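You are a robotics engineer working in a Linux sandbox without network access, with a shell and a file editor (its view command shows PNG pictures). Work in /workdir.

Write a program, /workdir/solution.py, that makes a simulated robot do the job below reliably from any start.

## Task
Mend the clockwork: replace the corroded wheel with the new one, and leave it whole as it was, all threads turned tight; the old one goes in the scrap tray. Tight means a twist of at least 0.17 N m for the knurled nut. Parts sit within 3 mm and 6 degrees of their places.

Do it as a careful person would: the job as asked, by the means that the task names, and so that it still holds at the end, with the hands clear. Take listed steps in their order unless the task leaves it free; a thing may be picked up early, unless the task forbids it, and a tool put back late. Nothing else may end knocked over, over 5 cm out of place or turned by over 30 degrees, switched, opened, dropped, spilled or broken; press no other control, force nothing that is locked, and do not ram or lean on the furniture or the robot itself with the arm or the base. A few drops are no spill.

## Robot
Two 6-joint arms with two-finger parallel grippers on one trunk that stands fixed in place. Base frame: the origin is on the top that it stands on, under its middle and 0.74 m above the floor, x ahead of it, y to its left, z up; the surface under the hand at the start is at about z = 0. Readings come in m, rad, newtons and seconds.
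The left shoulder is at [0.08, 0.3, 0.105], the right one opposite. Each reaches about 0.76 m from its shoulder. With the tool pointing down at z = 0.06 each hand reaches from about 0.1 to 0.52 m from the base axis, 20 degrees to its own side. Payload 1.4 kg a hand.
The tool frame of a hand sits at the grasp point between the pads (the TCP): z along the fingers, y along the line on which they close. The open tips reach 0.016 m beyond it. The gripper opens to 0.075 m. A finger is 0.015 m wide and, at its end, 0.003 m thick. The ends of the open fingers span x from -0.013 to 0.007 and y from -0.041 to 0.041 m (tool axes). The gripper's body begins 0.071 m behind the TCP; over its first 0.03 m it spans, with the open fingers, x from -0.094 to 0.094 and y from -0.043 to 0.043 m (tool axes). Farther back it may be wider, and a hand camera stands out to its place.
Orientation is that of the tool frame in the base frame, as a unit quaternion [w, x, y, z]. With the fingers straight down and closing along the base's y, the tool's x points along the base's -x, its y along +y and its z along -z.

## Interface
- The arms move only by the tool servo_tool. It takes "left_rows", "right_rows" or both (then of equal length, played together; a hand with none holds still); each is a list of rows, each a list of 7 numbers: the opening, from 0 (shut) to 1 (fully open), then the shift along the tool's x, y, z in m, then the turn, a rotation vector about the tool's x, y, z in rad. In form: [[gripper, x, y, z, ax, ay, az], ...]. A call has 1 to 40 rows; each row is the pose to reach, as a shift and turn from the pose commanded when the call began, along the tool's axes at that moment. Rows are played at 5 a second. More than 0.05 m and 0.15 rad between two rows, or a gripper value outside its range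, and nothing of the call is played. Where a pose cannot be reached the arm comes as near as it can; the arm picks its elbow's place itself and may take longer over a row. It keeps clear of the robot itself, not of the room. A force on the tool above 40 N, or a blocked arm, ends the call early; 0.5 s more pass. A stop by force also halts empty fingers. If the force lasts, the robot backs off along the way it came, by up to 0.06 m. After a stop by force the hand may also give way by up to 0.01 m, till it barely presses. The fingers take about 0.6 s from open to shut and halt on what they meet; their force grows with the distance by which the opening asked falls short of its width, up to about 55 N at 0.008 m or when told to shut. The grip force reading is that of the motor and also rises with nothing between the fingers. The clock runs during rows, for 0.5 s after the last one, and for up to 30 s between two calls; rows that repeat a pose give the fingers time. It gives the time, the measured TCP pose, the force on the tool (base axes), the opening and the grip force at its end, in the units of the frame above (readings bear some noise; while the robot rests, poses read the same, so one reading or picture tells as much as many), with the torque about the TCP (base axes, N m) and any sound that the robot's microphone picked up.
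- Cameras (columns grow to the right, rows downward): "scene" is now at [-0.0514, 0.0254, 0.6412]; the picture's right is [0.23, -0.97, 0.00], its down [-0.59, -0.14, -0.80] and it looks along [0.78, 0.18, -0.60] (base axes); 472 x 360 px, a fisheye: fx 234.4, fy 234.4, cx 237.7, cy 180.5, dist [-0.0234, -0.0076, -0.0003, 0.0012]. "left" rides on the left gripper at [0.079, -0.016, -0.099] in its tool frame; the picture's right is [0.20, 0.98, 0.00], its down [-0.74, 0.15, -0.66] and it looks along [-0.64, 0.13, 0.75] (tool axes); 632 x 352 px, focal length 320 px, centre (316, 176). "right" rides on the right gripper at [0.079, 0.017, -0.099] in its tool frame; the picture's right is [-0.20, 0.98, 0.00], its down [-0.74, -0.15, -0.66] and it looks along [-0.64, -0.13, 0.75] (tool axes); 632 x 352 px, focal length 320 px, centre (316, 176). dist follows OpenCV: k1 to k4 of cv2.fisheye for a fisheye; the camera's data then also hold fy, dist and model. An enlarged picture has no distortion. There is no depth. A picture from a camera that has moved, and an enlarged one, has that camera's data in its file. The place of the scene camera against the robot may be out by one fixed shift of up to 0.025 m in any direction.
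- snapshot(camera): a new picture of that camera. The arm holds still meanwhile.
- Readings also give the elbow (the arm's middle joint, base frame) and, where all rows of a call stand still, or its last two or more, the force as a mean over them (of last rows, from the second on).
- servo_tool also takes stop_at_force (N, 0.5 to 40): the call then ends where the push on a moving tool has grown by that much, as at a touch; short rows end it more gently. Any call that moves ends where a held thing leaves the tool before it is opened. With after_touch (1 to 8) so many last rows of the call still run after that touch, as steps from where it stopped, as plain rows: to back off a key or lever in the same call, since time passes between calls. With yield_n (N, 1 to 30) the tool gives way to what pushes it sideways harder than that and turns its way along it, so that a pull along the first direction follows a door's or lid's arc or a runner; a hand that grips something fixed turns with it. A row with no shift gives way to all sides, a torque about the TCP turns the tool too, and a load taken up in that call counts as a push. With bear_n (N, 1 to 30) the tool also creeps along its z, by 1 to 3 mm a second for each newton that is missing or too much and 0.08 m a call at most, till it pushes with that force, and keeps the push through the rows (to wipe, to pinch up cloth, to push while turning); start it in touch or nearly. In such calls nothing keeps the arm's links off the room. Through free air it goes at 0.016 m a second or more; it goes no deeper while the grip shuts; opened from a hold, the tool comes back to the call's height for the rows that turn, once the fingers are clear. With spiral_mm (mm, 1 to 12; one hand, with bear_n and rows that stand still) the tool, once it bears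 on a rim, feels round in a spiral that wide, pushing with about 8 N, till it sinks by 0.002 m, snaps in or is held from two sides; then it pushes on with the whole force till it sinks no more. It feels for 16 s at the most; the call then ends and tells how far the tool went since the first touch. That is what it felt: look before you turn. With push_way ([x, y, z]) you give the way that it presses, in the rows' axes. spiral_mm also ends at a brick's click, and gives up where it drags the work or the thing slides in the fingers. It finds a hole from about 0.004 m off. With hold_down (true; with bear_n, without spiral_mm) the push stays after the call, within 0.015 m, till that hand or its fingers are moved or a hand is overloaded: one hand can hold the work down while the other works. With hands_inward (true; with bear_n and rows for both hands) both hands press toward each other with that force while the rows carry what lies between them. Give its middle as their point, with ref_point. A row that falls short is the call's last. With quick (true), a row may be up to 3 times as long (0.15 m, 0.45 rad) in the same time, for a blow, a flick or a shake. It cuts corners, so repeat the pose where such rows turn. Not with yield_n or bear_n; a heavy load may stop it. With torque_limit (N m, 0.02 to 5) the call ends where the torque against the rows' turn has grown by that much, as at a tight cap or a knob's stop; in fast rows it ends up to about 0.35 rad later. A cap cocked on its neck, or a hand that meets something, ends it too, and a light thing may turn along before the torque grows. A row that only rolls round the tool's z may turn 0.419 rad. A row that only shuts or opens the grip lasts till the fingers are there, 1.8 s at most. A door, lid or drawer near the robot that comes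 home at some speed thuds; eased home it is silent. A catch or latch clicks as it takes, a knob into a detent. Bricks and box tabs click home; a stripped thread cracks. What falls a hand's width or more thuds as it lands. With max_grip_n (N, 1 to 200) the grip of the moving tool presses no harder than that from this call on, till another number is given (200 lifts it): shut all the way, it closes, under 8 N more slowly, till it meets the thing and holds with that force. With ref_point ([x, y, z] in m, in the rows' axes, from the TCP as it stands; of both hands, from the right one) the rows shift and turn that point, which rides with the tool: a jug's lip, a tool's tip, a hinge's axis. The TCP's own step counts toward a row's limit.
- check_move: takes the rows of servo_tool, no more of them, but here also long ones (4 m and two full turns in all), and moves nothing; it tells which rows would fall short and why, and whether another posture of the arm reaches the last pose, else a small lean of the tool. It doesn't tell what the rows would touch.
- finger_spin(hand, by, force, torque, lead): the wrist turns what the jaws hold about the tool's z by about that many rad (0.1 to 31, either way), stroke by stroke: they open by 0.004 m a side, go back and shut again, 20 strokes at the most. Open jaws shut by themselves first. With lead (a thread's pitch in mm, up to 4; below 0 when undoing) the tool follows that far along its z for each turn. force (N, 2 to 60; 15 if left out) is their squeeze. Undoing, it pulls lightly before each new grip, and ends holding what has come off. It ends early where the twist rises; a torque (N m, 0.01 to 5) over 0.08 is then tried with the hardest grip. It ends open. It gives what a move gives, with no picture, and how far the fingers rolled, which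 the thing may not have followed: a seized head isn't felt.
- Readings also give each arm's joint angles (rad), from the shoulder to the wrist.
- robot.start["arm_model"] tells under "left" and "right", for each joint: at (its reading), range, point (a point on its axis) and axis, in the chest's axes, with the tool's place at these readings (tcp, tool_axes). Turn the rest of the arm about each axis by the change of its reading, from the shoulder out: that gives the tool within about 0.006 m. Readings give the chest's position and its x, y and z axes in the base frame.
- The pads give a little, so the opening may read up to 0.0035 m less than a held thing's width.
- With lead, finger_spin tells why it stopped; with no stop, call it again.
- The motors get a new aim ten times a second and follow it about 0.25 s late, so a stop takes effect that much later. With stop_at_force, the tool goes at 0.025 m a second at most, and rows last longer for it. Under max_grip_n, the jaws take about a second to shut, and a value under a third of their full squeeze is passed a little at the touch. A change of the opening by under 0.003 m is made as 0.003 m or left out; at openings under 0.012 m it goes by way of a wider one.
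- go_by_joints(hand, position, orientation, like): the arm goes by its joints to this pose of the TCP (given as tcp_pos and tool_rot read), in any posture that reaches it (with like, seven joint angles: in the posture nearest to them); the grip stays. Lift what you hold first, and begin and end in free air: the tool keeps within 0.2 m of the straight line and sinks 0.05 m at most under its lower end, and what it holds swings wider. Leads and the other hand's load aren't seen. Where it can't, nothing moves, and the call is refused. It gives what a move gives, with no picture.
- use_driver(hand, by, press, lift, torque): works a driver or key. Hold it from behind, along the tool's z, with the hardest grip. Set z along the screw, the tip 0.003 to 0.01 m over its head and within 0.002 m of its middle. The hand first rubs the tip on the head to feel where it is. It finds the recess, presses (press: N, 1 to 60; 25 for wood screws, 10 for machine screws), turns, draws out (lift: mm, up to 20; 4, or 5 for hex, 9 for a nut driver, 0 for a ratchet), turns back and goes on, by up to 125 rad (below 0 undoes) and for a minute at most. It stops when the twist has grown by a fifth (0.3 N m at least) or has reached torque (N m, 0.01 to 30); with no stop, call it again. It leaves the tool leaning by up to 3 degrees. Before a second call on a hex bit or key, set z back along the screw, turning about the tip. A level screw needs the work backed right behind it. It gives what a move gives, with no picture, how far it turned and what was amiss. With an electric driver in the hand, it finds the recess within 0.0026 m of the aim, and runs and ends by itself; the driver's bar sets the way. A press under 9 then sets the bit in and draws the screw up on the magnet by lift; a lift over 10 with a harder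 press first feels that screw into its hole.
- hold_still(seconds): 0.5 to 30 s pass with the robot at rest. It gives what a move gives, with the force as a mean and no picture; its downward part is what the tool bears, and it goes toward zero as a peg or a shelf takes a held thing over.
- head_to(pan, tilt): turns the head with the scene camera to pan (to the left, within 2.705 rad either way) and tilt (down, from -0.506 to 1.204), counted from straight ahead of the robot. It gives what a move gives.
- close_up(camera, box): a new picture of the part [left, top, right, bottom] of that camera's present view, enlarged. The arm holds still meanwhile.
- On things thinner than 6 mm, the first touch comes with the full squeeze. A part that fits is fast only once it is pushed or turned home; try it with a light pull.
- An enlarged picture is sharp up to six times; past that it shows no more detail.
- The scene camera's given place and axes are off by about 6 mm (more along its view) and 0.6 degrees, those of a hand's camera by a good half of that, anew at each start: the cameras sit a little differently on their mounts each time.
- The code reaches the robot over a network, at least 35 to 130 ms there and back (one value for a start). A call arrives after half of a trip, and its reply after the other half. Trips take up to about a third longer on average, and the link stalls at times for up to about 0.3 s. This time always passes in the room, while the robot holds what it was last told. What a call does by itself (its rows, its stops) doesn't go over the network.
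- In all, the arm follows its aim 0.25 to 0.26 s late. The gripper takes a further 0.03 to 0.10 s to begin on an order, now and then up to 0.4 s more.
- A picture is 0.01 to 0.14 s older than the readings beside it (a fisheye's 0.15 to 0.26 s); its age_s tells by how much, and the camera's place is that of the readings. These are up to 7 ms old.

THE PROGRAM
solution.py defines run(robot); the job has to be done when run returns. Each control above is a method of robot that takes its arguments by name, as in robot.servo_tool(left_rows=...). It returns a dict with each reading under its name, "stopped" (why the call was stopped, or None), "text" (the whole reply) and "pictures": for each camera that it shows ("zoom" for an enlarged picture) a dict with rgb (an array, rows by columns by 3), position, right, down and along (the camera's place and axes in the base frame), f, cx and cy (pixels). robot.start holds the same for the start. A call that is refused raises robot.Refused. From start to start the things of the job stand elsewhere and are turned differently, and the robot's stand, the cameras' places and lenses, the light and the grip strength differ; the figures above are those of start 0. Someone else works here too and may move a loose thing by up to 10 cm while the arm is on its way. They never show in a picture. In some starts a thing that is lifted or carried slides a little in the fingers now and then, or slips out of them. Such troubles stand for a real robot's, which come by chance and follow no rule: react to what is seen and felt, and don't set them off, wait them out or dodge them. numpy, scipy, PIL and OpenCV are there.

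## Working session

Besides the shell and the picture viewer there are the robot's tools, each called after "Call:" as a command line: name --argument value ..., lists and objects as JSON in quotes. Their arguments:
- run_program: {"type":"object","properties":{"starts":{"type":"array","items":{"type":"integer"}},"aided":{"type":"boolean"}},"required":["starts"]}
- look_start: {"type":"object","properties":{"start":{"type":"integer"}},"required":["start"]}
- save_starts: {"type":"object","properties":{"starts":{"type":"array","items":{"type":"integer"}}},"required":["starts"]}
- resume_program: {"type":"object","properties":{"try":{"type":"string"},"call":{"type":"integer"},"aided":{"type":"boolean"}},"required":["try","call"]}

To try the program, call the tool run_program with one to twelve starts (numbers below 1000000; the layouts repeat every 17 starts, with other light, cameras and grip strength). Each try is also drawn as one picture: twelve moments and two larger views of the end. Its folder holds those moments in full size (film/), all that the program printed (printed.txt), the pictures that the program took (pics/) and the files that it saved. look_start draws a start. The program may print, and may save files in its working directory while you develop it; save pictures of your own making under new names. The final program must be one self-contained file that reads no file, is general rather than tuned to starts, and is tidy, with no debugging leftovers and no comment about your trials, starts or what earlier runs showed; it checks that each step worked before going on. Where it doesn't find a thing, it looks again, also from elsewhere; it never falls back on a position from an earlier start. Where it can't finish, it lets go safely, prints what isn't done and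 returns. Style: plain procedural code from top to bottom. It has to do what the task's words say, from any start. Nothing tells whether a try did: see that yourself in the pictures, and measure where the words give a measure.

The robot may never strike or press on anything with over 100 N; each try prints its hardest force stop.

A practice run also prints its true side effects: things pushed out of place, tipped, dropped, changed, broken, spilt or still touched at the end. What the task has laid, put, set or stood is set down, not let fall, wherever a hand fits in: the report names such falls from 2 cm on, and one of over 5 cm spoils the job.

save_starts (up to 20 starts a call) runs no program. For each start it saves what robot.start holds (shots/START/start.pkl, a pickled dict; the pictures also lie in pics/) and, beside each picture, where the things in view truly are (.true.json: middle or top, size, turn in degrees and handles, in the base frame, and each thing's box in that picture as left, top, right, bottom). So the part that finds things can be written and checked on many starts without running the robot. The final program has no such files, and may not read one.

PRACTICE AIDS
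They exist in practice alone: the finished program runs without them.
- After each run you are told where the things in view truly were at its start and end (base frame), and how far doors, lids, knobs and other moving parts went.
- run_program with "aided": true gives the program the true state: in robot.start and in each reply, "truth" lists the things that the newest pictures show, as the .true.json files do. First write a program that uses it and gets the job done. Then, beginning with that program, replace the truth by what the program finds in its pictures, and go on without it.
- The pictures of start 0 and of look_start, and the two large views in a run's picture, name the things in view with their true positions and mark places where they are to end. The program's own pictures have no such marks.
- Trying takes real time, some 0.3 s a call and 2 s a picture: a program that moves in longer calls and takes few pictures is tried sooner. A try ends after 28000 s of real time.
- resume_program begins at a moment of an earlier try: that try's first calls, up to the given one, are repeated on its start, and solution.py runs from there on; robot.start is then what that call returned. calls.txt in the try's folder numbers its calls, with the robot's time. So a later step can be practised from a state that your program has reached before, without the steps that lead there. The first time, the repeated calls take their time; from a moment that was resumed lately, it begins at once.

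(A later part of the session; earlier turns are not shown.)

Call:
run_program --starts '[212,213,214,215,216,217,218,219,220,221,222,223]'

```text
start 212: the program ran to its end; ended at 670 s after 545 calls; force stops 0; side effects: none; picture: runs/052_start212/film.png
truly, at the start (base frame, m): movement stand middle [0.251, -0.053, 0.048], turned -8.0 degrees; spring barrel middle [0.212, -0.036, 0.043], turned -8.0 degrees; escape wheel middle [0.302, -0.069, 0.066], turned -8.0 degrees; new wheel middle [0.302, -0.279, 0.013], turned 131.0 degrees; dial bridge middle [0.251, -0.053, 0.09], turned -8.0 degrees; knurled nut middle [0.163, -0.041, 0.091], turned -8.0 degrees; knurled nut middle [0.338, -0.065, 0.091], turned -8.0 degrees; corroded wheel middle [0.24, -0.064, 0.052], turned -8.0 degrees; movement scrap top [0.445, 0.18, 0.004], turned -90.0 degrees; dinner candle middle [0.45, 0.35, 0.038], turned -90.0 degrees; short candle cup middle [0.34, 0.365, 0.018], turned -90.0 degrees; dinner candle middle [0.45, 0.41, 0.038], turned -90.0 degrees; candle holder block middle [0.45, 0.41, 0.011], turned -90.0 degrees; scrap tray middle [0.445, 0.18, 0.011], turned -90.0 degrees; peg board middle [0.33, -0.375, 0.012], turned -90.0 degrees; short candle cup middle [0.34, 0.44, 0.018], turned -90.0 degrees
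truly, at the end (base frame, m): movement stand middle [0.251, -0.053, 0.048], turned -8.0 degrees; spring barrel middle [0.213, -0.035, 0.043], turned -8.0 degrees; third wheel middle [0.275, -0.05, 0.059], turned -23.0 degrees; escape wheel middle [0.302, -0.068, 0.066], turned 62.0 degrees; new wheel middle [0.241, -0.063, 0.052], turned 175.0 degrees; dial bridge middle [0.251, -0.053, 0.09], turned -8.0 degrees; knurled nut middle [0.163, -0.041, 0.091], turned -158.0 degrees; knurled nut middle [0.338, -0.064, 0.091], turned -17.0 degrees; corroded wheel middle [0.449, 0.179, 0.017], turned 43.0 degrees; movement scrap top [0.445, 0.18, 0.004], turned -90.0 degrees; drip pan middle [0.24, 0.443, 0.005], turned -90.0 degrees; drip pan middle [0.24, 0.525, 0.005], turned -90.0 degrees; eye hood middle [0.249, -0.61, 0.031], turned 0.0 degrees; drip pan middle [0.24, 0.361, 0.005], turned -90.0 degrees; tall candle cup middle [0.34, 0.515, 0.023], turned -90.0 degrees; short candle cup middle [0.34, 0.44, 0.018], turned -90.0 degrees
Done.

start 213: the program ran to its end; ended at 597 s after 487 calls; force stops 0; side effects: none; picture: runs/052_start213/film.png
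truly, at the start (base frame, m): movement stand middle [0.286, 0.308, 0.048], turned -94.0 degrees; spring barrel middle [0.301, 0.347, 0.043], turned -94.0 degrees; escape wheel middle [0.274, 0.256, 0.066], turned -94.0 degrees; new wheel middle [0.258, -0.007, 0.014], turned 112.0 degrees; dial bridge middle [0.286, 0.308, 0.09], turned -94.0 degrees; knurled nut middle [0.28, 0.221, 0.091], turned -94.0 degrees; corroded wheel middle [0.275, 0.318, 0.052], turned -94.0 degrees; movement scrap top [0.445, 0.53, 0.004], turned -90.0 degrees; lens board middle [0.35, -0.26, 0.037], turned 0.0 degrees; card carrier middle [0.44, -0.26, 0.029], turned 0.0 degrees; eye hood middle [0.249, -0.26, 0.031], turned 0.0 degrees; dividing fin middle [0.24, -0.4, 0.03], turned -90.0 degrees; leaflet middle [0.61, 0.164, 0.133], turned -90.0 degrees; scrap tray middle [0.445, 0.53, 0.011], turned -90.0 degrees; slide rail middle [0.48, -0.545, 0.011], turned -90.0 degrees; peg board middle [0.222, 0.037, 0.012], turned -55.0 degrees
truly, at the end (base frame, m): movement stand middle [0.287, 0.308, 0.048], turned -94.0 degrees; spring barrel middle [0.301, 0.347, 0.043], turned -94.0 degrees; third wheel middle [0.292, 0.285, 0.059], turned -32.0 degrees; escape wheel middle [0.274, 0.256, 0.066], turned -31.0 degrees; new wheel middle [0.275, 0.318, 0.052], turned 171.0 degrees; dial bridge middle [0.287, 0.309, 0.09], turned -93.0 degrees; knurled nut middle [0.292, 0.396, 0.091], turned 122.0 degrees; knurled nut middle [0.281, 0.22, 0.091], turned 120.0 degrees; corroded wheel middle [0.445, 0.535, 0.017], turned -51.0 degrees; movement scrap top [0.445, 0.53, 0.004], turned -90.0 degrees; dividing fin middle [0.24, -0.4, 0.03], turned -90.0 degrees; eye hood middle [0.249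, -0.26, 0.031], turned 0.0 degrees; lens board middle [0.35, -0.26, 0.037], turned 0.0 degrees; scrap tray middle [0.445, 0.53, 0.011], turned -90.0 degrees; slide rail middle [0.48, -0.545, 0.011], turned -90.0 degrees; dinner candle middle [0.45, 0.7, 0.038], turned -90.0 degrees
Done.

start 214: the program ran to its end; ended at 713 s after 592 calls; force stops 0; side effects: none; picture: runs/052_start214/film.png
truly, at the start (base frame, m): movement stand middle [0.265, 0.042, 0.048], turned -51.0 degrees; spring barrel middle [0.249, 0.081, 0.043], turned -51.0 degrees; escape wheel middle [0.291, -0.005, 0.066], turned -51.0 degrees; new wheel middle [0.243, -0.364, 0.013], turned 160.0 degrees; dial bridge middle [0.265, 0.042, 0.09], turned -51.0 degrees; knurled nut middle [0.209, 0.11, 0.091], turned -51.0 degrees; knurled nut middle [0.32, -0.026, 0.091], turned -51.0 degrees; corroded wheel middle [0.25, 0.041, 0.052], turned -51.0 degrees; movement scrap top [0.445, 0.28, 0.004], turned -90.0 degrees; scrap tray middle [0.445, 0.28, 0.011], turned -90.0 degrees; peg board middle [0.33, -0.275, 0.012], turned -90.0 degrees; dinner candle middle [0.45, 0.45, 0.038], turned -90.0 degrees; short candle cup middle [0.34, 0.465, 0.018], turned -90.0 degrees; dinner candle middle [0.45, 0.51, 0.038], turned -90.0 degrees; lens board middle [0.35, -0.51, 0.037], turned 0.0 degrees; card carrier middle [0.44, -0.51, 0.029], turned 0.0 degrees
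truly, at the end (base frame, m): movement stand middle [0.265, 0.042, 0.048], turned -51.0 degrees; spring barrel middle [0.249, 0.081, 0.043], turned -51.0 degrees; third wheel middle [0.285, 0.028, 0.059], turned -51.0 degrees; escape wheel middle [0.291, -0.005, 0.066], turned -24.0 degrees; new wheel middle [0.25, 0.042, 0.052], turned -99.0 degrees; dial bridge middle [0.265, 0.043, 0.09], turned -51.0 degrees; knurled nut middle [0.21, 0.11, 0.091], turned 147.0 degrees; knurled nut middle [0.321, -0.026, 0.091], turned 173.0 degrees; corroded wheel middle [0.447, 0.283, 0.017], turned -3.0 degrees; movement scrap top [0.445, 0.28, 0.004], turned -90.0 degrees; eye hood middle [0.249, -0.51, 0.031], turned 0.0 degrees; drip pan middle [0.24, 0.461, 0.005], turned -90.0 degrees; drip pan middle [0.24, 0.543, 0.005], turned -90.0 degrees; dividing fin middle [0.24, -0.65, 0.03], turned -90.0 degrees; short candle cup middle [0.34, 0.465, 0.018], turned -90.0 degrees; short candle cup middle [0.34, 0.54, 0.018], turned -90.0 degrees
new wheel: it is not where it was
second nut: the fingers do not get round it
Done.

start 215: the program ran to its end; ended at 684 s after 552 calls; force stops 0; side effects: none; picture: runs/052_start215/film.png
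truly, at the start (base frame, m): movement stand middle [0.263, 0.078, 0.048], turned -147.0 degrees; third wheel middle [0.247, 0.06, 0.059], turned -147.0 degrees; escape wheel middle [0.213, 0.057, 0.066], turned -147.0 degrees; new wheel middle [0.134, -0.148, 0.013], turned -175.0 degrees; dial bridge middle [0.263, 0.078, 0.09], turned -147.0 degrees; knurled nut middle [0.337, 0.125, 0.091], turned -147.0 degrees; knurled nut middle [0.189, 0.031, 0.091], turned -147.0 degrees; corroded wheel middle [0.264, 0.093, 0.052], turned -147.0 degrees; movement scrap top [0.341, 0.293, 0.004], turned -7.0 degrees; lens board middle [0.35, -0.36, 0.037], turned 0.0 degrees; scrap tray middle [0.341, 0.293, 0.011], turned -7.0 degrees; card carrier middle [0.44, -0.36, 0.029], turned 0.0 degrees; eye hood middle [0.249, -0.36, 0.031], turned 0.0 degrees; leaflet middle [0.556, 0.155, 0.133], turned -86.0 degrees; peg board middle [0.277, -0.135, 0.012], turned -114.0 degrees; short candle cup middle [0.34, 0.615, 0.018], turned -90.0 degrees
truly, at the end (base frame, m): movement stand middle [0.263, 0.078, 0.048], turned -147.0 degrees; spring barrel middle [0.304, 0.089, 0.043], turned -147.0 degrees; third wheel middle [0.247, 0.06, 0.059], turned -157.0 degrees; escape wheel middle [0.214, 0.057, 0.066], turned -81.0 degrees; new wheel middle [0.265, 0.093, 0.052], turned -132.0 degrees; dial bridge middle [0.264, 0.078, 0.09], turned -148.0 degrees; knurled nut middle [0.338, 0.125, 0.091], turned 64.0 degrees; knurled nut middle [0.189, 0.03, 0.091], turned 111.0 degrees; corroded wheel middle [0.341, 0.297, 0.017], turned -107.0 degrees; movement scrap top [0.341, 0.293, 0.004], turned -7.0 degrees; dividing fin middle [0.24, -0.5, 0.03], turned -90.0 degrees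; eye hood middle [0.249, -0.36, 0.031], turned 0.0 degrees; short candle cup middle [0.34, 0.615, 0.018], turned -90.0 degrees; lens board middle [0.35, -0.36, 0.037], turned 0.0 degrees; scrap tray middle [0.341, 0.293, 0.011], turned -7.0 degrees; card carrier middle [0.44, -0.36, 0.029], turned 0.0 degrees
Done.

start 216: the program ran to its end; ended at 716 s after 629 calls; force stops 0; side effects: none; picture: runs/052_start216/film.png
truly, at the start (base frame, m): movement stand middle [0.278, -0.018, 0.048], turned -81.0 degrees; spring barrel middle [0.284, 0.024, 0.043], turned -81.0 degrees; third wheel middle [0.287, -0.04, 0.059], turned -81.0 degrees; escape wheel middle [0.276, -0.072, 0.066], turned -81.0 degrees; new wheel middle [0.372, -0.224, 0.014], turned -46.0 degrees; dial bridge middle [0.278, -0.017, 0.09], turned -81.0 degrees; knurled nut middle [0.265, 0.07, 0.091], turned -81.0 degrees; knurled nut middle [0.291, -0.105, 0.091], turned -81.0 degrees; corroded wheel middle [0.264, -0.01, 0.052], turned -81.0 degrees; movement scrap top [0.445, 0.28, 0.004], turned -90.0 degrees; scrap tray middle [0.445, 0.28, 0.011], turned -90.0 degrees; peg board middle [0.343, -0.286, 0.012], turned -86.0 degrees; dinner candle middle [0.45, 0.45, 0.038], turned -90.0 degrees; short candle cup middle [0.34, 0.465, 0.018], turned -90.0 degrees; dinner candle middle [0.45, 0.51, 0.038], turned -90.0 degrees; lens board middle [0.35, -0.51, 0.037], turned 0.0 degrees
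truly, at the end (base frame, m): movement stand middle [0.278, -0.017, 0.048], turned -82.0 degrees; spring barrel middle [0.284, 0.024, 0.043], turned -82.0 degrees; third wheel middle [0.287, -0.039, 0.059], turned -103.0 degrees; escape wheel middle [0.277, -0.071, 0.066], turned -67.0 degrees; new wheel middle [0.265, -0.01, 0.052], turned -7.0 degrees; dial bridge middle [0.278, -0.017, 0.09], turned -82.0 degrees; knurled nut middle [0.265, 0.07, 0.091], turned 138.0 degrees; knurled nut middle [0.291, -0.104, 0.091], turned -108.0 degrees; corroded wheel middle [0.447, 0.279, 0.017], turned -32.0 degrees; movement scrap top [0.445, 0.28, 0.004], turned -90.0 degrees; eye hood middle [0.249, -0.51, 0.031], turned 0.0 degrees; drip pan middle [0.24, 0.461, 0.005], turned -90.0 degrees; dividing fin middle [0.24, -0.65, 0.03], turned -90.0 degrees; lens board middle [0.35, -0.51, 0.037], turned 0.0 degrees; short candle cup middle [0.34, 0.465, 0.018], turned -90.0 degrees; short candle cup middle [0.34, 0.54, 0.018], turned -90.0 degrees
Done.

start 217: the program ran to its end; ended at 671 s after 566 calls; force stops 0; side effects: none; picture: runs/052_start217/film.png
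truly, at the start (base frame, m): movement stand middle [0.414, 0.149, 0.048], turned -88.0 degrees; spring barrel middle [0.425, 0.189, 0.043], turned -88.0 degrees; third wheel middle [0.421, 0.126, 0.059], turned -88.0 degrees; escape wheel middle [0.406, 0.095, 0.066], turned -88.0 degrees; new wheel middle [0.225, 0.278, 0.013], turned -77.0 degrees; dial bridge middle [0.414, 0.149, 0.09], turned -88.0 degrees; knurled nut middle [0.411, 0.237, 0.091], turned -88.0 degrees; corroded wheel middle [0.401, 0.158, 0.052], turned -88.0 degrees; movement scrap top [0.445, 0.53, 0.004], turned -90.0 degrees; lens board middle [0.35, -0.26, 0.037], turned 0.0 degrees; card carrier middle [0.44, -0.26, 0.029], turned 0.0 degrees; eye hood middle [0.249, -0.26, 0.031], turned 0.0 degrees; dividing fin middle [0.24, -0.4, 0.03], turned -90.0 degrees; leaflet middle [0.639, 0.34, 0.133], turned -90.0 degrees; scrap tray middle [0.445, 0.53, 0.011], turned -90.0 degrees; slide rail middle [0.48, -0.545, 0.011], turned -90.0 degrees
truly, at the end (base frame, m): movement stand middle [0.414, 0.149, 0.048], turned -88.0 degrees; spring barrel middle [0.425, 0.189, 0.043], turned -88.0 degrees; third wheel middle [0.421, 0.126, 0.059], turned -71.0 degrees; escape wheel middle [0.407, 0.096, 0.066], turned -72.0 degrees; new wheel middle [0.402, 0.158, 0.052], turned -126.0 degrees; dial bridge middle [0.414, 0.148, 0.09], turned -88.0 degrees; knurled nut middle [0.412, 0.237, 0.091], turned 121.0 degrees; knurled nut middle [0.417, 0.061, 0.091], turned -175.0 degrees; corroded wheel middle [0.448, 0.534, 0.017], turned 16.0 degrees; movement scrap top [0.445, 0.53, 0.004], turned -90.0 degrees; dividing fin middle [0.24, -0.4, 0.03], turned -90.0 degrees; eye hood middle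 [0.249, -0.26, 0.031], turned 0.0 degrees; lens board middle [0.35, -0.26, 0.037], turned 0.0 degrees; scrap tray middle [0.445, 0.53, 0.011], turned -90.0 degrees; slide rail middle [0.48, -0.545, 0.011], turned -90.0 degrees; card carrier middle [0.44, -0.26, 0.029], turned 0.0 degrees
Done.

start 218: the program ran to its end; ended at 770 s after 579 calls; force stops 0; side effects: none; picture: runs/052_start218/film.png
truly, at the start (base frame, m): movement stand middle [0.358, 0.195, 0.048], turned -62.0 degrees; spring barrel middle [0.35, 0.236, 0.043], turned -62.0 degrees; third wheel middle [0.374, 0.177, 0.059], turned -62.0 degrees; escape wheel middle [0.374, 0.144, 0.066], turned -62.0 degrees; new wheel middle [0.153, 0.037, 0.013], turned -31.0 degrees; dial bridge middle [0.358, 0.195, 0.09], turned -62.0 degrees; knurled nut middle [0.317, 0.273, 0.091], turned -62.0 degrees; knurled nut middle [0.399, 0.117, 0.091], turned -62.0 degrees; corroded wheel middle [0.343, 0.197, 0.052], turned -62.0 degrees; movement scrap top [0.395, 0.43, 0.004], turned -90.0 degrees; card carrier middle [0.39, -0.36, 0.029], turned 0.0 degrees; lens board middle [0.3, -0.36, 0.037], turned 0.0 degrees; scrap tray middle [0.395, 0.43, 0.011], turned -90.0 degrees; eye hood middle [0.199, -0.36, 0.031], turned 0.0 degrees; peg board middle [0.28, -0.125, 0.012], turned -90.0 degrees; leaflet middle [0.596, 0.112, 0.133], turned -90.0 degrees
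truly, at the end (base frame, m): movement stand middle [0.358, 0.195, 0.048], turned -62.0 degrees; spring barrel middle [0.35, 0.236, 0.043], turned -62.0 degrees; third wheel middle [0.374, 0.177, 0.059], turned -66.0 degrees; escape wheel middle [0.374, 0.144, 0.066], turned -34.0 degrees; new wheel middle [0.343, 0.198, 0.052], turned 25.0 degrees; dial bridge middle [0.358, 0.195, 0.09], turned -62.0 degrees; knurled nut middle [0.317, 0.273, 0.091], turned 155.0 degrees; knurled nut middle [0.399, 0.117, 0.091], turned 117.0 degrees; corroded wheel middle [0.398, 0.437, 0.017], turned -21.0 degrees; movement scrap top [0.395, 0.43, 0.004], turned -90.0 degrees; dividing fin middle [0.19, -0.5, 0.03], turned -90.0 degrees; eye hood middle [0.199, -0.36, 0.031], turned 0.0 degrees; lens board middle [0.3, -0.36, 0.037], turned 0.0 degrees; scrap tray middle [0.395, 0.43, 0.011], turned -90.0 degrees; card carrier middle [0.39, -0.36, 0.029], turned 0.0 degrees; dinner candle middle [0.4, 0.6, 0.038], turned -90.0 degrees
escape wheel: it is not where it was
Done.

start 219: the program ran to its end; ended at 800 s after 687 calls; force stops 0; side effects: none; picture: runs/052_start219/film.png
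truly, at the start (base frame, m): movement stand middle [0.203, 0.06, 0.048], turned -21.0 degrees; spring barrel middle [0.17, 0.085, 0.043], turned -21.0 degrees; escape wheel middle [0.249, 0.033, 0.066], turned -21.0 degrees; new wheel middle [0.191, -0.094, 0.013], turned 62.0 degrees; dial bridge middle [0.203, 0.06, 0.09], turned -21.0 degrees; knurled nut middle [0.12, 0.091, 0.091], turned -21.0 degrees; knurled nut middle [0.285, 0.029, 0.091], turned -21.0 degrees; corroded wheel middle [0.19, 0.052, 0.052], turned -21.0 degrees; movement scrap top [0.445, 0.28, 0.004], turned -90.0 degrees; scrap tray middle [0.445, 0.28, 0.011], turned -90.0 degrees; peg board middle [0.323, -0.191, 0.012], turned -98.0 degrees; dinner candle middle [0.45, 0.45, 0.038], turned -90.0 degrees; short candle cup middle [0.34, 0.465, 0.018], turned -90.0 degrees; dinner candle middle [0.45, 0.51, 0.038], turned -90.0 degrees; lens board middle [0.35, -0.51, 0.037], turned 0.0 degrees; card carrier middle [0.44, -0.51, 0.029], turned 0.0 degrees
truly, at the end (base frame, m): movement stand middle [0.203, 0.06, 0.048], turned -21.0 degrees; spring barrel middle [0.169, 0.085, 0.043], turned -21.0 degrees; third wheel middle [0.227, 0.057, 0.059], turned -41.0 degrees; escape wheel middle [0.25, 0.032, 0.066], turned -26.0 degrees; new wheel middle [0.19, 0.052, 0.052], turned 84.0 degrees; dial bridge middle [0.203, 0.059, 0.09], turned -21.0 degrees; knurled nut middle [0.12, 0.091, 0.091], turned 156.0 degrees; knurled nut middle [0.285, 0.029, 0.091], turned -58.0 degrees; corroded wheel middle [0.447, 0.283, 0.017], turned 64.0 degrees; movement scrap top [0.445, 0.28, 0.004], turned -90.0 degrees; eye hood middle [0.249, -0.51, 0.031], turned 0.0 degrees; drip pan middle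 [0.24, 0.461, 0.005], turned -90.0 degrees; dividing fin middle [0.24, -0.65, 0.03], turned -90.0 degrees; lens board middle [0.35, -0.51, 0.037], turned 0.0 degrees; short candle cup middle [0.34, 0.465, 0.018], turned -90.0 degrees; short candle cup middle [0.34, 0.54, 0.018], turned -90.0 degrees
old wheel: the arm was stopped
bridge: the arm was stopped
bridge: it is not where it was
Done.

start 220: the program ran to its end; ended at 783 s after 653 calls; force stops 0; side effects: none; picture: runs/052_start220/film.png
truly, at the start (base frame, m): movement stand middle [0.21, 0.01, 0.048], turned -84.0 degrees; spring barrel middle [0.218, 0.051, 0.043], turned -84.0 degrees; escape wheel middle [0.207, -0.044, 0.066], turned -84.0 degrees; new wheel middle [0.222, -0.31, 0.025], turned -105.0 degrees; dial bridge middle [0.21, 0.01, 0.09], turned -84.0 degrees; knurled nut middle [0.201, 0.098, 0.091], turned -84.0 degrees; knurled nut middle [0.219, -0.077, 0.091], turned -84.0 degrees; corroded wheel middle [0.197, 0.018, 0.052], turned -84.0 degrees; movement scrap top [0.445, 0.28, 0.004], turned -90.0 degrees; scrap tray middle [0.445, 0.28, 0.011], turned -90.0 degrees; dinner candle middle [0.45, 0.45, 0.038], turned -90.0 degrees; peg board middle [0.254, -0.302, 0.012], turned -60.0 degrees; short candle cup middle [0.34, 0.465, 0.018], turned -90.0 degrees; dinner candle middle [0.45, 0.51, 0.038], turned -90.0 degrees; lens board middle [0.35, -0.51, 0.037], turned 0.0 degrees; candle holder block middle [0.45, 0.51, 0.011], turned -90.0 degrees
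truly, at the end (base frame, m): movement stand middle [0.21, 0.01, 0.048], turned -84.0 degrees; spring barrel middle [0.218, 0.052, 0.043], turned -84.0 degrees; third wheel middle [0.22, -0.012, 0.059], turned -121.0 degrees; escape wheel middle [0.207, -0.043, 0.066], turned -77.0 degrees; new wheel middle [0.198, 0.018, 0.052], turned 4.0 degrees; dial bridge middle [0.211, 0.011, 0.09], turned -84.0 degrees; knurled nut middle [0.201, 0.098, 0.091], turned 127.0 degrees; knurled nut middle [0.22, -0.077, 0.091], turned -125.0 degrees; corroded wheel middle [0.448, 0.282, 0.017], turned -19.0 degrees; movement scrap top [0.445, 0.28, 0.004], turned -90.0 degrees; eye hood middle [0.249, -0.51, 0.031], turned 0.0 degrees; drip pan middle [0.24, 0.461, 0.005], turned -90.0 degrees; drip pan middle [0.24, 0.543, 0.005], turned -90.0 degrees; dividing fin middle [0.24, -0.65, 0.03], turned -90.0 degrees; short candle cup middle [0.34, 0.465, 0.018], turned -90.0 degrees; peg board middle [0.254, -0.302, 0.012], turned -60.0 degrees
second nut: it is not in the fingers
Done.

start 221: the program ran to its end; ended at 620 s after 513 calls; force stops 0; side effects: none; picture: runs/052_start221/film.png
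truly, at the start (base frame, m): movement stand middle [0.226, 0.327, 0.048], turned -100.0 degrees; third wheel middle [0.227, 0.302, 0.059], turned -100.0 degrees; escape wheel middle [0.207, 0.276, 0.066], turned -100.0 degrees; new wheel middle [0.214, 0.09, 0.013], turned -42.0 degrees; dial bridge middle [0.226, 0.327, 0.09], turned -100.0 degrees; knurled nut middle [0.21, 0.24, 0.091], turned -100.0 degrees; corroded wheel middle [0.215, 0.338, 0.052], turned -100.0 degrees; movement scrap top [0.395, 0.48, 0.004], turned -90.0 degrees; card carrier middle [0.39, -0.31, 0.029], turned 0.0 degrees; lens board middle [0.3, -0.31, 0.037], turned 0.0 degrees; scrap tray middle [0.395, 0.48, 0.011], turned -90.0 degrees; eye hood middle [0.199, -0.31, 0.031], turned 0.0 degrees; leaflet middle [0.553, 0.096, 0.133], turned -96.0 degrees; slide rail middle [0.43, -0.595, 0.011], turned -90.0 degrees; peg board middle [0.23, 0.01, 0.012], turned -112.0 degrees; leaflet middle [0.604, -0.585, 0.133], turned -90.0 degrees
truly, at the end (base frame, m): movement stand middle [0.226, 0.326, 0.048], turned -100.0 degrees; spring barrel middle [0.245, 0.364, 0.043], turned -100.0 degrees; third wheel middle [0.228, 0.302, 0.059], turned -89.0 degrees; escape wheel middle [0.207, 0.275, 0.066], turned -68.0 degrees; new wheel middle [0.215, 0.337, 0.052], turned 74.0 degrees; dial bridge middle [0.225, 0.326, 0.09], turned -101.0 degrees; knurled nut middle [0.242, 0.413, 0.091], turned -111.0 degrees; knurled nut middle [0.21, 0.24, 0.091], turned 109.0 degrees; corroded wheel middle [0.396, 0.483, 0.017], turned -122.0 degrees; movement scrap top [0.395, 0.48, 0.004], turned -90.0 degrees; dividing fin middle [0.19, -0.45, 0.03], turned -90.0 degrees; eye hood middle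 [0.199, -0.31, 0.031], turned 0.0 degrees; lens board middle [0.3, -0.31, 0.037], turned 0.0 degrees; scrap tray middle [0.395, 0.48, 0.011], turned -90.0 degrees; card carrier middle [0.39, -0.31, 0.029], turned 0.0 degrees; slide rail middle [0.43, -0.595, 0.011], turned -90.0 degrees
Done.

start 222: the program ran to its end; ended at 653 s after 538 calls; force stops 0; side effects: none; picture: runs/052_start222/film.png
truly, at the start (base frame, m): movement stand middle [0.367, 0.141, 0.048], turned -86.0 degrees; spring barrel middle [0.377, 0.181, 0.043], turned -86.0 degrees; third wheel middle [0.375, 0.118, 0.059], turned -86.0 degrees; escape wheel middle [0.361, 0.087, 0.066], turned -86.0 degrees; new wheel middle [0.198, -0.023, 0.013], turned 52.0 degrees; dial bridge middle [0.367, 0.141, 0.09], turned -86.0 degrees; knurled nut middle [0.362, 0.229, 0.091], turned -86.0 degrees; knurled nut middle [0.373, 0.053, 0.091], turned -86.0 degrees; corroded wheel middle [0.355, 0.149, 0.052], turned -86.0 degrees; movement scrap top [0.445, 0.38, 0.004], turned -90.0 degrees; scrap tray middle [0.445, 0.38, 0.011], turned -90.0 degrees; lens board middle [0.35, -0.41, 0.037], turned 0.0 degrees; card carrier middle [0.44, -0.41, 0.029], turned 0.0 degrees; peg board middle [0.33, -0.175, 0.012], turned -90.0 degrees; eye hood middle [0.249, -0.41, 0.031], turned 0.0 degrees; dinner candle middle [0.45, 0.55, 0.038], turned -90.0 degrees
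truly, at the end (base frame, m): movement stand middle [0.368, 0.141, 0.048], turned -86.0 degrees; spring barrel middle [0.377, 0.181, 0.043], turned -86.0 degrees; third wheel middle [0.375, 0.117, 0.059], turned -74.0 degrees; escape wheel middle [0.362, 0.087, 0.066], turned 42.0 degrees; new wheel middle [0.355, 0.149, 0.052], turned 116.0 degrees; dial bridge middle [0.368, 0.141, 0.09], turned -86.0 degrees; knurled nut middle [0.362, 0.229, 0.091], turned 114.0 degrees; knurled nut middle [0.373, 0.053, 0.091], turned 125.0 degrees; corroded wheel middle [0.445, 0.388, 0.017], turned -47.0 degrees; movement scrap top [0.445, 0.38, 0.004], turned -90.0 degrees; dividing fin middle [0.24, -0.55, 0.03], turned -90.0 degrees; eye hood middle [0.249, -0.41, 0.031], turned 0.0 degrees; lens board middle [0.35, -0.41, 0.037], turned 0.0 degrees; short candle cup middle [0.34, 0.565, 0.018], turned -90.0 degrees; card carrier middle [0.44, -0.41, 0.029], turned 0.0 degrees; dinner candle middle [0.45, 0.55, 0.038], turned -90.0 degrees
new wheel: it is not where it was
Done.

start 223: the program ran to its end; ended at 687 s after 606 calls; force stops 0; side effects: none; picture: runs/052_start223/film.png
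truly, at the start (base frame, m): movement stand middle [0.387, 0.112, 0.048], turned -46.0 degrees; spring barrel middle [0.368, 0.149, 0.043], turned -46.0 degrees; third wheel middle [0.407, 0.099, 0.059], turned -46.0 degrees; escape wheel middle [0.417, 0.067, 0.066], turned -46.0 degrees; new wheel middle [0.081, -0.16, 0.013], turned -22.0 degrees; dial bridge middle [0.387, 0.112, 0.09], turned -46.0 degrees; knurled nut middle [0.326, 0.176, 0.091], turned -46.0 degrees; knurled nut middle [0.447, 0.048, 0.091], turned -46.0 degrees; corroded wheel middle [0.372, 0.11, 0.052], turned -46.0 degrees; movement scrap top [0.445, 0.43, 0.004], turned -90.0 degrees; lens board middle [0.35, -0.36, 0.037], turned 0.0 degrees; card carrier middle [0.44, -0.36, 0.029], turned 0.0 degrees; scrap tray middle [0.445, 0.43, 0.011], turned -90.0 degrees; eye hood middle [0.249, -0.36, 0.031], turned 0.0 degrees; leaflet middle [0.658, 0.199, 0.133], turned -93.0 degrees; peg board middle [0.209, -0.105, 0.012], turned -78.0 degrees
truly, at the end (base frame, m): movement stand middle [0.387, 0.112, 0.048], turned -47.0 degrees; spring barrel middle [0.368, 0.149, 0.043], turned -47.0 degrees; third wheel middle [0.408, 0.099, 0.059], turned -6.0 degrees; escape wheel middle [0.417, 0.067, 0.066], turned -154.0 degrees; new wheel middle [0.372, 0.11, 0.052], turned 44.0 degrees; dial bridge middle [0.387, 0.112, 0.09], turned -46.0 degrees; knurled nut middle [0.326, 0.176, 0.091], turned -58.0 degrees; knurled nut middle [0.447, 0.048, 0.091], turned -61.0 degrees; corroded wheel middle [0.447, 0.432, 0.017], turned 6.0 degrees; movement scrap top [0.445, 0.43, 0.004], turned -90.0 degrees; dividing fin middle [0.24, -0.5, 0.03], turned -90.0 degrees; eye hood middle [0.249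, -0.36, 0.031], turned 0.0 degrees; short candle cup middle [0.34, 0.615, 0.018], turned -90.0 degrees; lens board middle [0.35, -0.36, 0.037], turned 0.0 degrees; scrap tray middle [0.445, 0.43, 0.011], turned -90.0 degrees; dinner candle middle [0.45, 0.6, 0.038], turned -90.0 degrees
Done.
```

```bash
cd /workdir; cmp solution.py final_052.py && echo same; ls runs/052_start219; grep -n "def stands_firm" -B42 -A62 solution.py; tail -25 runs/052_start219/calls.txt | cut -c1-260
```

```text
same
calls.txt
film
film.png
pics
printed.txt
solution.py
1834-    camera = camera_pose(hand, view)
1835-    for aside, tries in ((0.0006, 6), (0.002, 30)):
1836-        found = fit_part(view, name, inv(camera) @ P, spread(np.array([aside, aside, 0.003]), 1000 * aside + 0.4), tries=tries)
1837-        if found["score"] > 0.5:
1838-            break
1839-    WORLD["last seen"][name] = P[:3, 3]
1840-    if found["score"] < 0.3:
1841-        note(name, None)
1842-    return (camera @ found["pose"] - seat(name))[2, 3]
1843-
1844-
1845-def reach_nut(robot, name):
1846-    """Bring the open fingers round a nut on its stud. Returns the hand, its lean and the ends of its strokes."""
1847-    hand, lean, _, _ = nut_grip(name)
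1848-    WORLD["done"].discard(name)
1849-    P = WORLD["stand"] @ WORLD["fitted"][name]
1850-    reach_fitted(robot, hand, name, need(tool_for(hand, name, P, usual_hold(name, lean)), "it is out of reach"))
1851-    return nut_grip(name, [hand])
1852-
1853-
1854-def unscrew(robot, name):
1855-    """Turn a nut off its stud and lift it away."""
1856-    hand, lean, a, b = reach_nut(robot, name)
1857-    height = nut_height(robot, hand, name, WORLD["fitted"][name][2, 3] - SEAT[name][2])
1858-    for _ in range(30):
1859-        up = min(height, THREAD)
1860-        stroke(robot, hand, name, lean, a, b, up, up + 0.003, 0.0)
1861-        height += PITCH * (b - a) / (2 * np.pi)
1862-        need(ARM[hand]["width"] > 0.02, "the fingers came off it")
1863-        if height > THREAD + 0.0003:
1864-            nudge(robot, hand, (0, 0, 0.006))
1865-            height = nut_height(robot, hand, name, THREAD + 0.003)
1866-            if height > THREAD + 0.002:
1867-                return lift(robot, hand, name, raised(seat(name), height))
1868-            nudge(robot, hand, (0, 0, -0.008))
1869-    raise Mishap("it does not come off")
1870-
1871-
1872-def twist_felt(hand):
1873-    return -ARM[hand]["moment"] @ ARM[hand]["read"][:3, 2]
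1874-
1875-
1876:def stands_firm(robot, hand, name, lean, last, up, enough):
1877-    """Turn the gripped nut on in small steps, at most to the heading last. Whether its twist grew to enough."""
1878-    way, firm, tight = heading_now(hand, name), 0, False
1879-    while way > last and not tight:
1880-        way -= 0.05
1881-        play(robot, hand, arc(hand, name, lean, way, way, up, up, 1))
1882-        firm += twist_felt(hand) > 0.32
1883-        tight = firm > 5 or firm > 1 and twist_felt(hand) > enough
1884-    ease(robot, hand)
1885-    return tight
1886-
1887-
1888-def tighten(robot, hand, name, lean, a, b, up):
1889-    """One stroke with the full grip. The nut is tight if it stands firm at two headings, as a snagged finger does not."""
1890-    stroke(robot, hand, name, lean, b, b, up, up, 0.0)
1891-    reply = play(robot, hand, arc(hand, name, lean, b, a + 0.3, up, up, 0.12), torque_limit=0.13)
1892-    way = heading_now(hand, name)
1893-    if not stands_firm(robot, hand, name, lean, a + 0.1 if reply["stopped"] else way, up, 0.42):
1894-        return False
1895-    way = min(way + 0.9, b) if way < b - 0.6 else max(way - 0.9, a + 0.7)
1896-    stroke(robot, hand, name, lean, way, way, up, up, 0.0)
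1897-    return stands_firm(robot, hand, name, lean, max(way - 0.8, a + 0.1), up, 0.32)
1898-
1899-
1900-def screw_on(robot, hand):
1901-    """Put the held nut on its stud and turn it tight."""
1902-    name = WORLD["held"][hand][0]
1903-    thread_on(robot, hand)
1904-    nudge(robot, hand, (0, 0, min(lag(hand)[2] - 0.004, 0)))
1905-    ease(robot, hand)
1906-    set_grip(robot, hand, 0.035)
1907-    del WORLD["held"][hand]
1908-    WORLD["fitted"][name] = raised(frame(SEAT[name]), THREAD)
1909-    turn_home(robot, name, *nut_grip(name, [hand]))
1910-
1911-
1912-def turn_home(robot, name, hand, lean, a, b):
1913-    """Run a nut down its stud with light strokes, then tighten it."""
1914-    look_from, travel_down = heading_now(hand, name), PITCH * (b - a) / (2 * np.pi)
1915-    height = WORLD["fitted"][name][2, 3] - SEAT[name][2]
1916-    for _ in range(6):
1917-        height = nut_height(robot, hand, name, height)
1918-        if height > THREAD + 0.003:
1919-            note(name, raised(seat(name), height))
1920-            raise Mishap("it has not reached its thread")
1921-        sag = max(-lag(hand)[2], 0)
1922-        for _ in range(int(min(height - 0.0008, 0.0045) / travel_down)):
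1923-            stroke(robot, hand, name, lean, b, a, height + sag - 0.001, height + sag - 0.0015 - travel_down, 0.0225)
1924-            height -= travel_down
1925-        tight = height < 0.0016 and any(tighten(robot, hand, name, lean, a, b, sag + 0.002) for _ in range(3))
1926-        stroke(robot, hand, name, lean, look_from, look_from, height + sag, height + sag, 0.035)
1927-        if tight:
1928-            need(nut_height(robot, hand, name, 0.0) < 0.002, "it binds before it is home")
1929-            WORLD["done"].add(name)
1930-            return
1931-    raise Mishap("it does not get tight")
1932-
1933-
1934-# ---------------------------------------------------------------- the job
1935-
1936-STACK = ("old wheel", "new wheel", "third wheel", "escape wheel", "bridge", *NUTS)
1937-ATTEMPTS = 12
1938-
663 779.1 s servo_tool
664 779.9 s servo_tool
665 780.6 s servo_tool
666 781.4 s servo_tool
667 782.2 s servo_tool
668 783.0 s servo_tool
669 783.7 s servo_tool
670 785.7 s servo_tool
671 786.6 s servo_tool
672 787.4 s servo_tool
673 788.3 s servo_tool
674 790.7 s servo_tool
675 790.7 s snapshot
676 790.9 s close_up
677 792.1 s servo_tool
678 796.1 s servo_tool
679 797.3 s head_to
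680 797.3 s snapshot
681 797.4 s close_up
682 797.5 s close_up
683 797.7 s close_up
684 797.8 s close_up
685 797.9 s close_up
686 798.0 s close_up
687 800.3 s close_up
```

View /workdir/runs/052_start219/film.png

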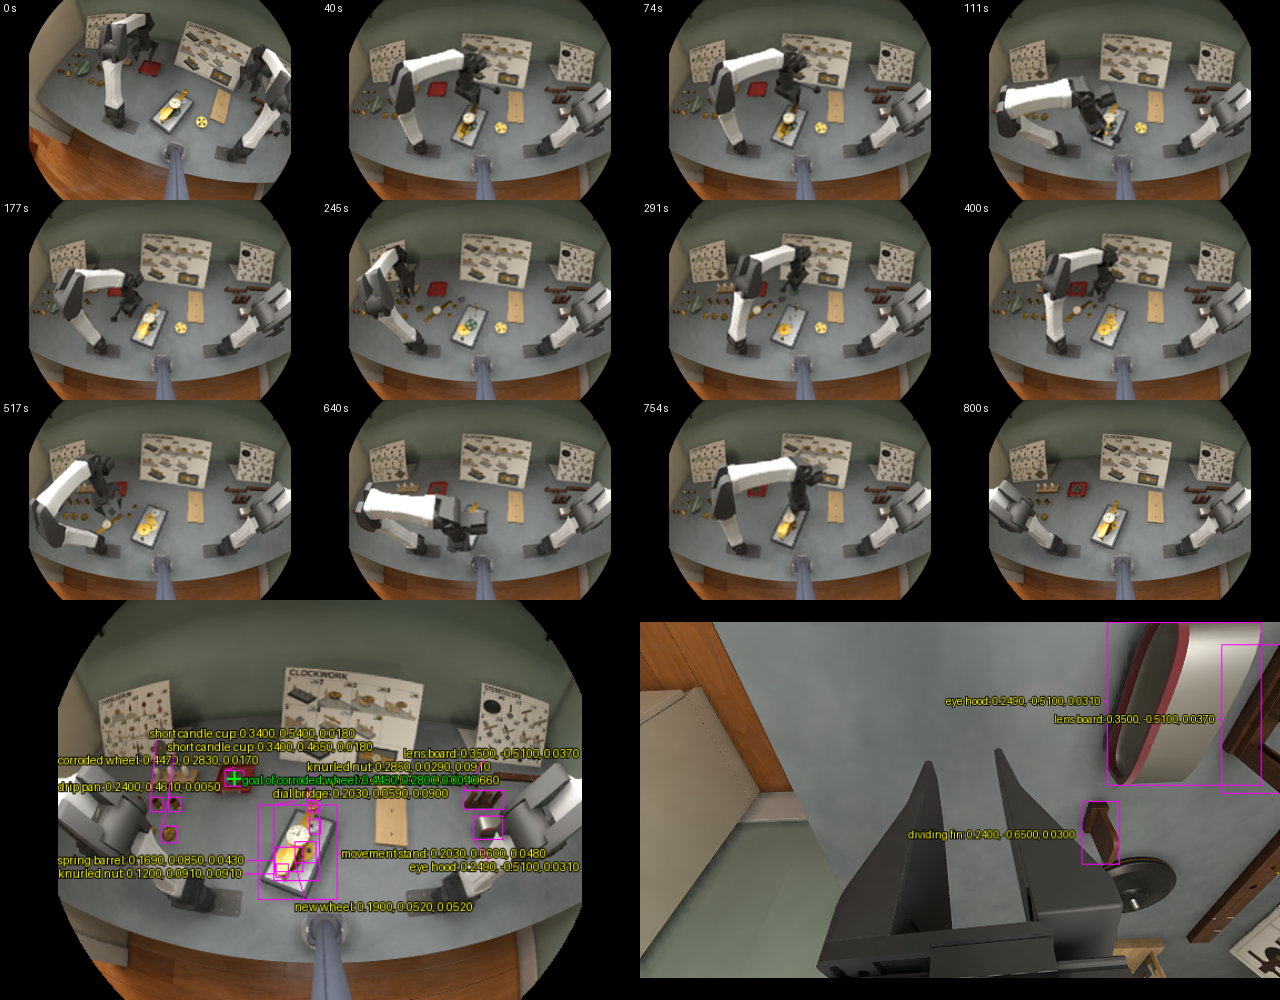

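```bash
cd /workdir; python3 - <<'E'
import numpy as np
# start / end truth of run 052, copied from the reply: (stand start xy,yaw),(stand end xy,yaw), corroded start xyz, new end xyz, bridge end xyz yaw, nuts end
R={212:((.251,-.053,-8),(.251,-.053,-8),(.24,-.064,.052),(.241,-.063,.052),(.251,-.053,.09,-8)),
213:((.286,.308,-94),(.287,.308,-94),(.275,.318,.052),(.275,.318,.052),(.287,.309,.09,-93)),
214:((.265,.042,-51),(.265,.042,-51),(.25,.041,.052),(.25,.042,.052),(.265,.043,.09,-51)),
215:((.263,.078,-147),(.263,.078,-147),(.264,.093,.052),(.265,.093,.052),(.264,.078,.09,-148)),
216:((.278,-.018,-81),(.278,-.017,-82),(.264,-.01,.052),(.265,-.01,.052),(.278,-.017,.09,-82)),
217:((.414,.149,-88),(.414,.149,-88),(.401,.158,.052),(.402,.158,.052),(.414,.148,.09,-88)),
218:((.358,.195,-62),(.358,.195,-62),(.343,.197,.052),(.343,.198,.052),(.358,.195,.09,-62)),
219:((.203,.06,-21),(.203,.06,-21),(.19,.052,.052),(.19,.052,.052),(.203,.059,.09,-21)),
220:((.21,.01,-84),(.21,.01,-84),(.197,.018,.052),(.198,.018,.052),(.211,.011,.09,-84)),
221:((.226,.327,-100),(.226,.326,-100),(.215,.338,.052),(.215,.337,.052),(.225,.326,.09,-101)),
222:((.367,.141,-86),(.368,.141,-86),(.355,.149,.052),(.355,.149,.052),(.368,.141,.09,-86)),
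223:((.387,.112,-46),(.387,.112,-47),(.372,.11,.052),(.372,.11,.052),(.387,.112,.09,-46))}
for k,(a,b,c,n,br) in R.items():
    print(k,'new wheel off %.1f mm'%(1e3*np.linalg.norm(np.subtract(c,n))),'bridge off %.1f mm %d deg'%(1e3*np.hypot(br[0]-b[0],br[1]-b[1]),br[3]-b[2]))
E
for s in 214 218 219 220 222; do echo "== $s"; cat runs/052_start$s/printed.txt; grep -n "head_to" runs/052_start$s/calls.txt | awk '{printf "%s(%s) ", $1,$2}' | sed 's/[0-9]*://g'; echo; ls runs/052_start$s/pics | wc -l; done; ls runs/052_start219/pics | head; ls runs/052_start219/film; grep -n "the arm was stopped" -B8 -A3 solution.py
```

```text
212 new wheel off 1.4 mm bridge off 0.0 mm 0 deg
213 new wheel off 0.0 mm bridge off 1.0 mm 1 deg
214 new wheel off 1.0 mm bridge off 1.0 mm 0 deg
215 new wheel off 1.0 mm bridge off 1.0 mm -1 deg
216 new wheel off 1.0 mm bridge off 0.0 mm 0 deg
217 new wheel off 1.0 mm bridge off 1.0 mm 0 deg
218 new wheel off 1.0 mm bridge off 0.0 mm 0 deg
219 new wheel off 0.0 mm bridge off 1.0 mm 0 deg
220 new wheel off 1.0 mm bridge off 1.4 mm 0 deg
221 new wheel off 1.0 mm bridge off 1.0 mm -1 deg
222 new wheel off 0.0 mm bridge off 0.0 mm 0 deg
223 new wheel off 0.0 mm bridge off 0.0 mm 1 deg
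== 214
new wheel: it is not where it was
second nut: the fingers do not get round it
Done.
5(8.7) 204(303.7) 584(710.5) 
422
== 218
escape wheel: it is not where it was
Done.
5(9.4) 273(349.7) 571(765.8) 
458
== 219
old wheel: the arm was stopped
bridge: the arm was stopped
bridge: it is not where it was
Done.
5(9.2) 175(261.2) 421(449.6) 441(488.1) 679(797.3) 
536
== 220
second nut: it is not in the fingers
Done.
5(9.4) 545(626.1) 645(779.8) 
460
== 222
new wheel: it is not where it was
Done.
5(9.6) 189(279.9) 530(650.0) 
404
000_left.json
000_left.png
000_right.json
000_right.png
000_scene.json
000_scene.png
007_scene.json
007_scene.png
008_zoom.json
008_zoom.png
00_0s.png
01_40s.png
02_74s.png
03_111s.png
04_177s.png
05_245s.png
06_291s.png
07_400s.png
08_517s.png
09_640s.png
10_754s.png
11_800s.png
518-    """Send the tool through these poses (as readings), one row each."""
519-    arm = ARM[hand]
520-    grips = [arm["grip"]] * len(poses) if grips is None else grips
521-    reply = take_readings(robot.servo_tool(**{hand + "_rows": rows_for(hand, poses, grips)}, **options))
522-    arm.update(aim=arm["read"] if reply["stopped"] else poses[-1], grip=grips[-1], resting=False)
523-    if "out of reach" in reply["text"]:
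524-        hold_here(robot, hand, reply)
525-        raise Mishap("the arm fell short")
526:    need(not reply["stopped"] or "torque_limit" in options and "torque" in reply["stopped"], "the arm was stopped")
527-    return reply
528-
529-
```

```bash
cd /workdir; grep -n "#" solution.py; grep -n "print(\|open(\|^import\|^from\|time\.\|truth" solution.py; sed -n 1,30p solution.py; sed -n 1934,2042p solution.py
```

```text
16:# ---------------------------------------------------------------- poses (4 by 4 matrices) and outlines
130:# ---------------------------------------------------------------- fitting outlines to a picture
278:# ---------------------------------------------------------------- the parts (metres, each in its own frame)
280:# Where the parts sit in the frame of the stand, whose x runs along the bridge toward the escape wheel.
349:# Of a part that is handled: plain is its rough outline; marks are the edges that tell its top from its underside; width
350:# is its width between the pads; pads tells how high up they take it from above and from below; pin is how far its pin
351:# rises above its seat; turns are the turns about its axis that are tried in a fit; search is the greatest tilt, the
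352:# numbers of tilts and of spins, and the radius in pixels with which it is looked for.
387:# ---------------------------------------------------------------- the arms
391:# For each hand: its arm's model, its newest readings, the pose that it was last sent to (aim), how its camera sits on
392:# it (mount), and the errors of its joints and its base as the pictures have shown them (error, with covariance P).
395:# The poses of the stand and the tray, and the record of the parts: fitted (with their poses on the stand), missing (from
396:# such poses), loose (with their poses in the room) or held (by hand, with their poses in the tool's frame); also where
397:# each was last seen, and the tool poses at which the fingers have missed it.
582:# ---------------------------------------------------------------- looking with a hand
716:# ---------------------------------------------------------------- finding things in a picture
876:# ---------------------------------------------------------------- choosing a hand, a grip and a place
1249:# ---------------------------------------------------------------- going about
1317:# ---------------------------------------------------------------- searching
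1499:# ---------------------------------------------------------------- taking and setting down
1728:# ---------------------------------------------------------------- fitting a part on its pins
1805:# ---------------------------------------------------------------- the nuts
1934:# ---------------------------------------------------------------- the job
8:from collections import Counter
9:from itertools import islice, product
11:import cv2
12:import numpy as np
13:from scipy.spatial.transform import Rotation
1104:def footprint(name):
1115:    circles = [(apply(P @ MIDDLE, (x, 0, 0)), r) for x, r in footprint(name)]
1144:        for x, r in footprint(name):
1180:        gap = np.min([room_in(bare, spots + x * np.c_[np.cos(yaw), np.sin(yaw)]) - r for x, r in footprint(name)], 0)
2003:        print(f"{name}: {mishap}")
2042:    print("Not done: " + ", ".join(not_done()) if not_done() else "Done.")
"""Mend the clockwork: take the movement apart down to the corroded wheel, scrap that, and build it up with the new one.

The head finds the stand, the tray and the bare places on the table. The hands' cameras fit edge models of the stand and
of the parts to their pictures, which tells both where the parts are and how far the soft arms are from their readings.
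The program keeps a record of where each part is, and always does the step that is due by that record; so a part that
has been moved or has slipped away is searched for, and the work goes on from there.
"""
from collections import Counter
from itertools import islice, product

import cv2
import numpy as np
from scipy.spatial.transform import Rotation


# ---------------------------------------------------------------- poses (4 by 4 matrices) and outlines

def frame(p=(0, 0, 0), R=None):
    T = np.eye(4)
    T[:3, 3] = p
    if R is not None:
        T[:3, :3] = R
    return T


def rot(v):
    return cv2.Rodrigues(np.asarray(v, float))[0]


def rotvec(R):
# ---------------------------------------------------------------- the job

STACK = ("old wheel", "new wheel", "third wheel", "escape wheel", "bridge", *NUTS)
ATTEMPTS = 12


def take_off(robot, name):
    if name in NUTS and name in WORLD["fitted"]:
        unscrew(robot, name)
    park(robot, name)


def put_back(robot, name):
    if name in WORLD["fitted"]:
        turn_home(robot, name, *reach_nut(robot, name))
    else:
        (screw_on if name in NUTS else put_on)(robot, fetch(robot, name))


def inspect(robot, _):
    overlook(robot)


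def not_done():
    """The parts that are not yet as they are to end, in the order in which they are due."""
    return [name for name in STACK if name not in WORLD["done" if name in ("old wheel", *NUTS) else "fitted"]]


def next_step():
    """The step that is due as things now are, and the name of its part."""
    if WORLD["doubt"]:
        return inspect, "movement"
    for name, _ in WORLD["held"].values():
        return park, name
    for name in STACK:
        if not placed(name):
            return search, name
    top_down = [name for name in STACK[::-1] if name in WORLD["fitted"]]
    for name, P in WORLD["loose"].items():
        if len(WORLD["missed"].get(name, ())) > 1:
            return drag_clear, name
        if on_stand(P):
            return (take_off, top_down[0]) if buried(name) else (park, name)
    for name in not_done():
        if name not in NUTS and top_down and STACK.index(top_down[0]) > STACK.index(name):
            return take_off, top_down[0]
        return scrap if name == "old wheel" else put_back, name
    return inspect, "whole job"


def free_hands(robot, _):
    """Lift what is held clear. Open fingers that carry nothing, lest they drag what they are shut on, and draw back."""
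    for hand, arm in ARM.items():
        if hand in WORLD["held"] and not gripping(hand):
            WORLD["last seen"][WORLD["held"].pop(hand)[0]] = true_tool(hand)[:3, 3]
        if hand in WORLD["held"]:
            draw_off(robot, hand)
            continue
        if arm["grip"] < 0.35:
            set_grip(robot, hand, max(arm["width"] + 0.012, 0.028))
        rest(robot, hand, True)


def attempt(robot, step, name):
    """Try a step. If it goes wrong, leave the hands so that any other step can follow, and return False."""
    try:
        step(robot, name)
        return True
    except (Mishap, robot.Refused, ArithmeticError, LookupError, ValueError, cv2.error) as mishap:
        print(f"{name}: {mishap}")
    if step is not free_hands:
        attempt(robot, free_hands, name)
    return False


def withdraw(robot, _):
    """Set down whatever is still held, and fold the arms away."""
    for hand in list(WORLD["held"]):
        set_down(robot, hand, free_place(hand))
    for hand in ARM:
        rest(robot, hand)


def begin(robot):
    WORLD.clear()
    WORLD.update({"stand": None, "head": np.eye(4), "attempt": 0, "doubt": False, "done": set(),
                  "fitted": {name: frame(SEAT[name]) for name in SEAT if name != "new wheel"},
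                  "loose": {}, "held": {}, "missing": {}, "last seen": {}, "missed": {}})
    set_up_arms(robot.start)
    for hand in ARM:
        calibrate_camera(hand, robot.start["pictures"][hand])


def run(robot):
    begin(robot)
    tried = Counter()
    while True:
        step, name = next_step()
        WORLD["attempt"] = tried[step, name]
        tried[step, name] += 1
        if WORLD["attempt"] == ATTEMPTS:
            break
        if attempt(robot, step, name) and next_step() == (step, name) == (inspect, "whole job"):
            break
    for count in range(4):
        WORLD["attempt"] = count
        if attempt(robot, withdraw, "hands"):
            break
    print("Not done: " + ", ".join(not_done()) if not_done() else "Done.")
```

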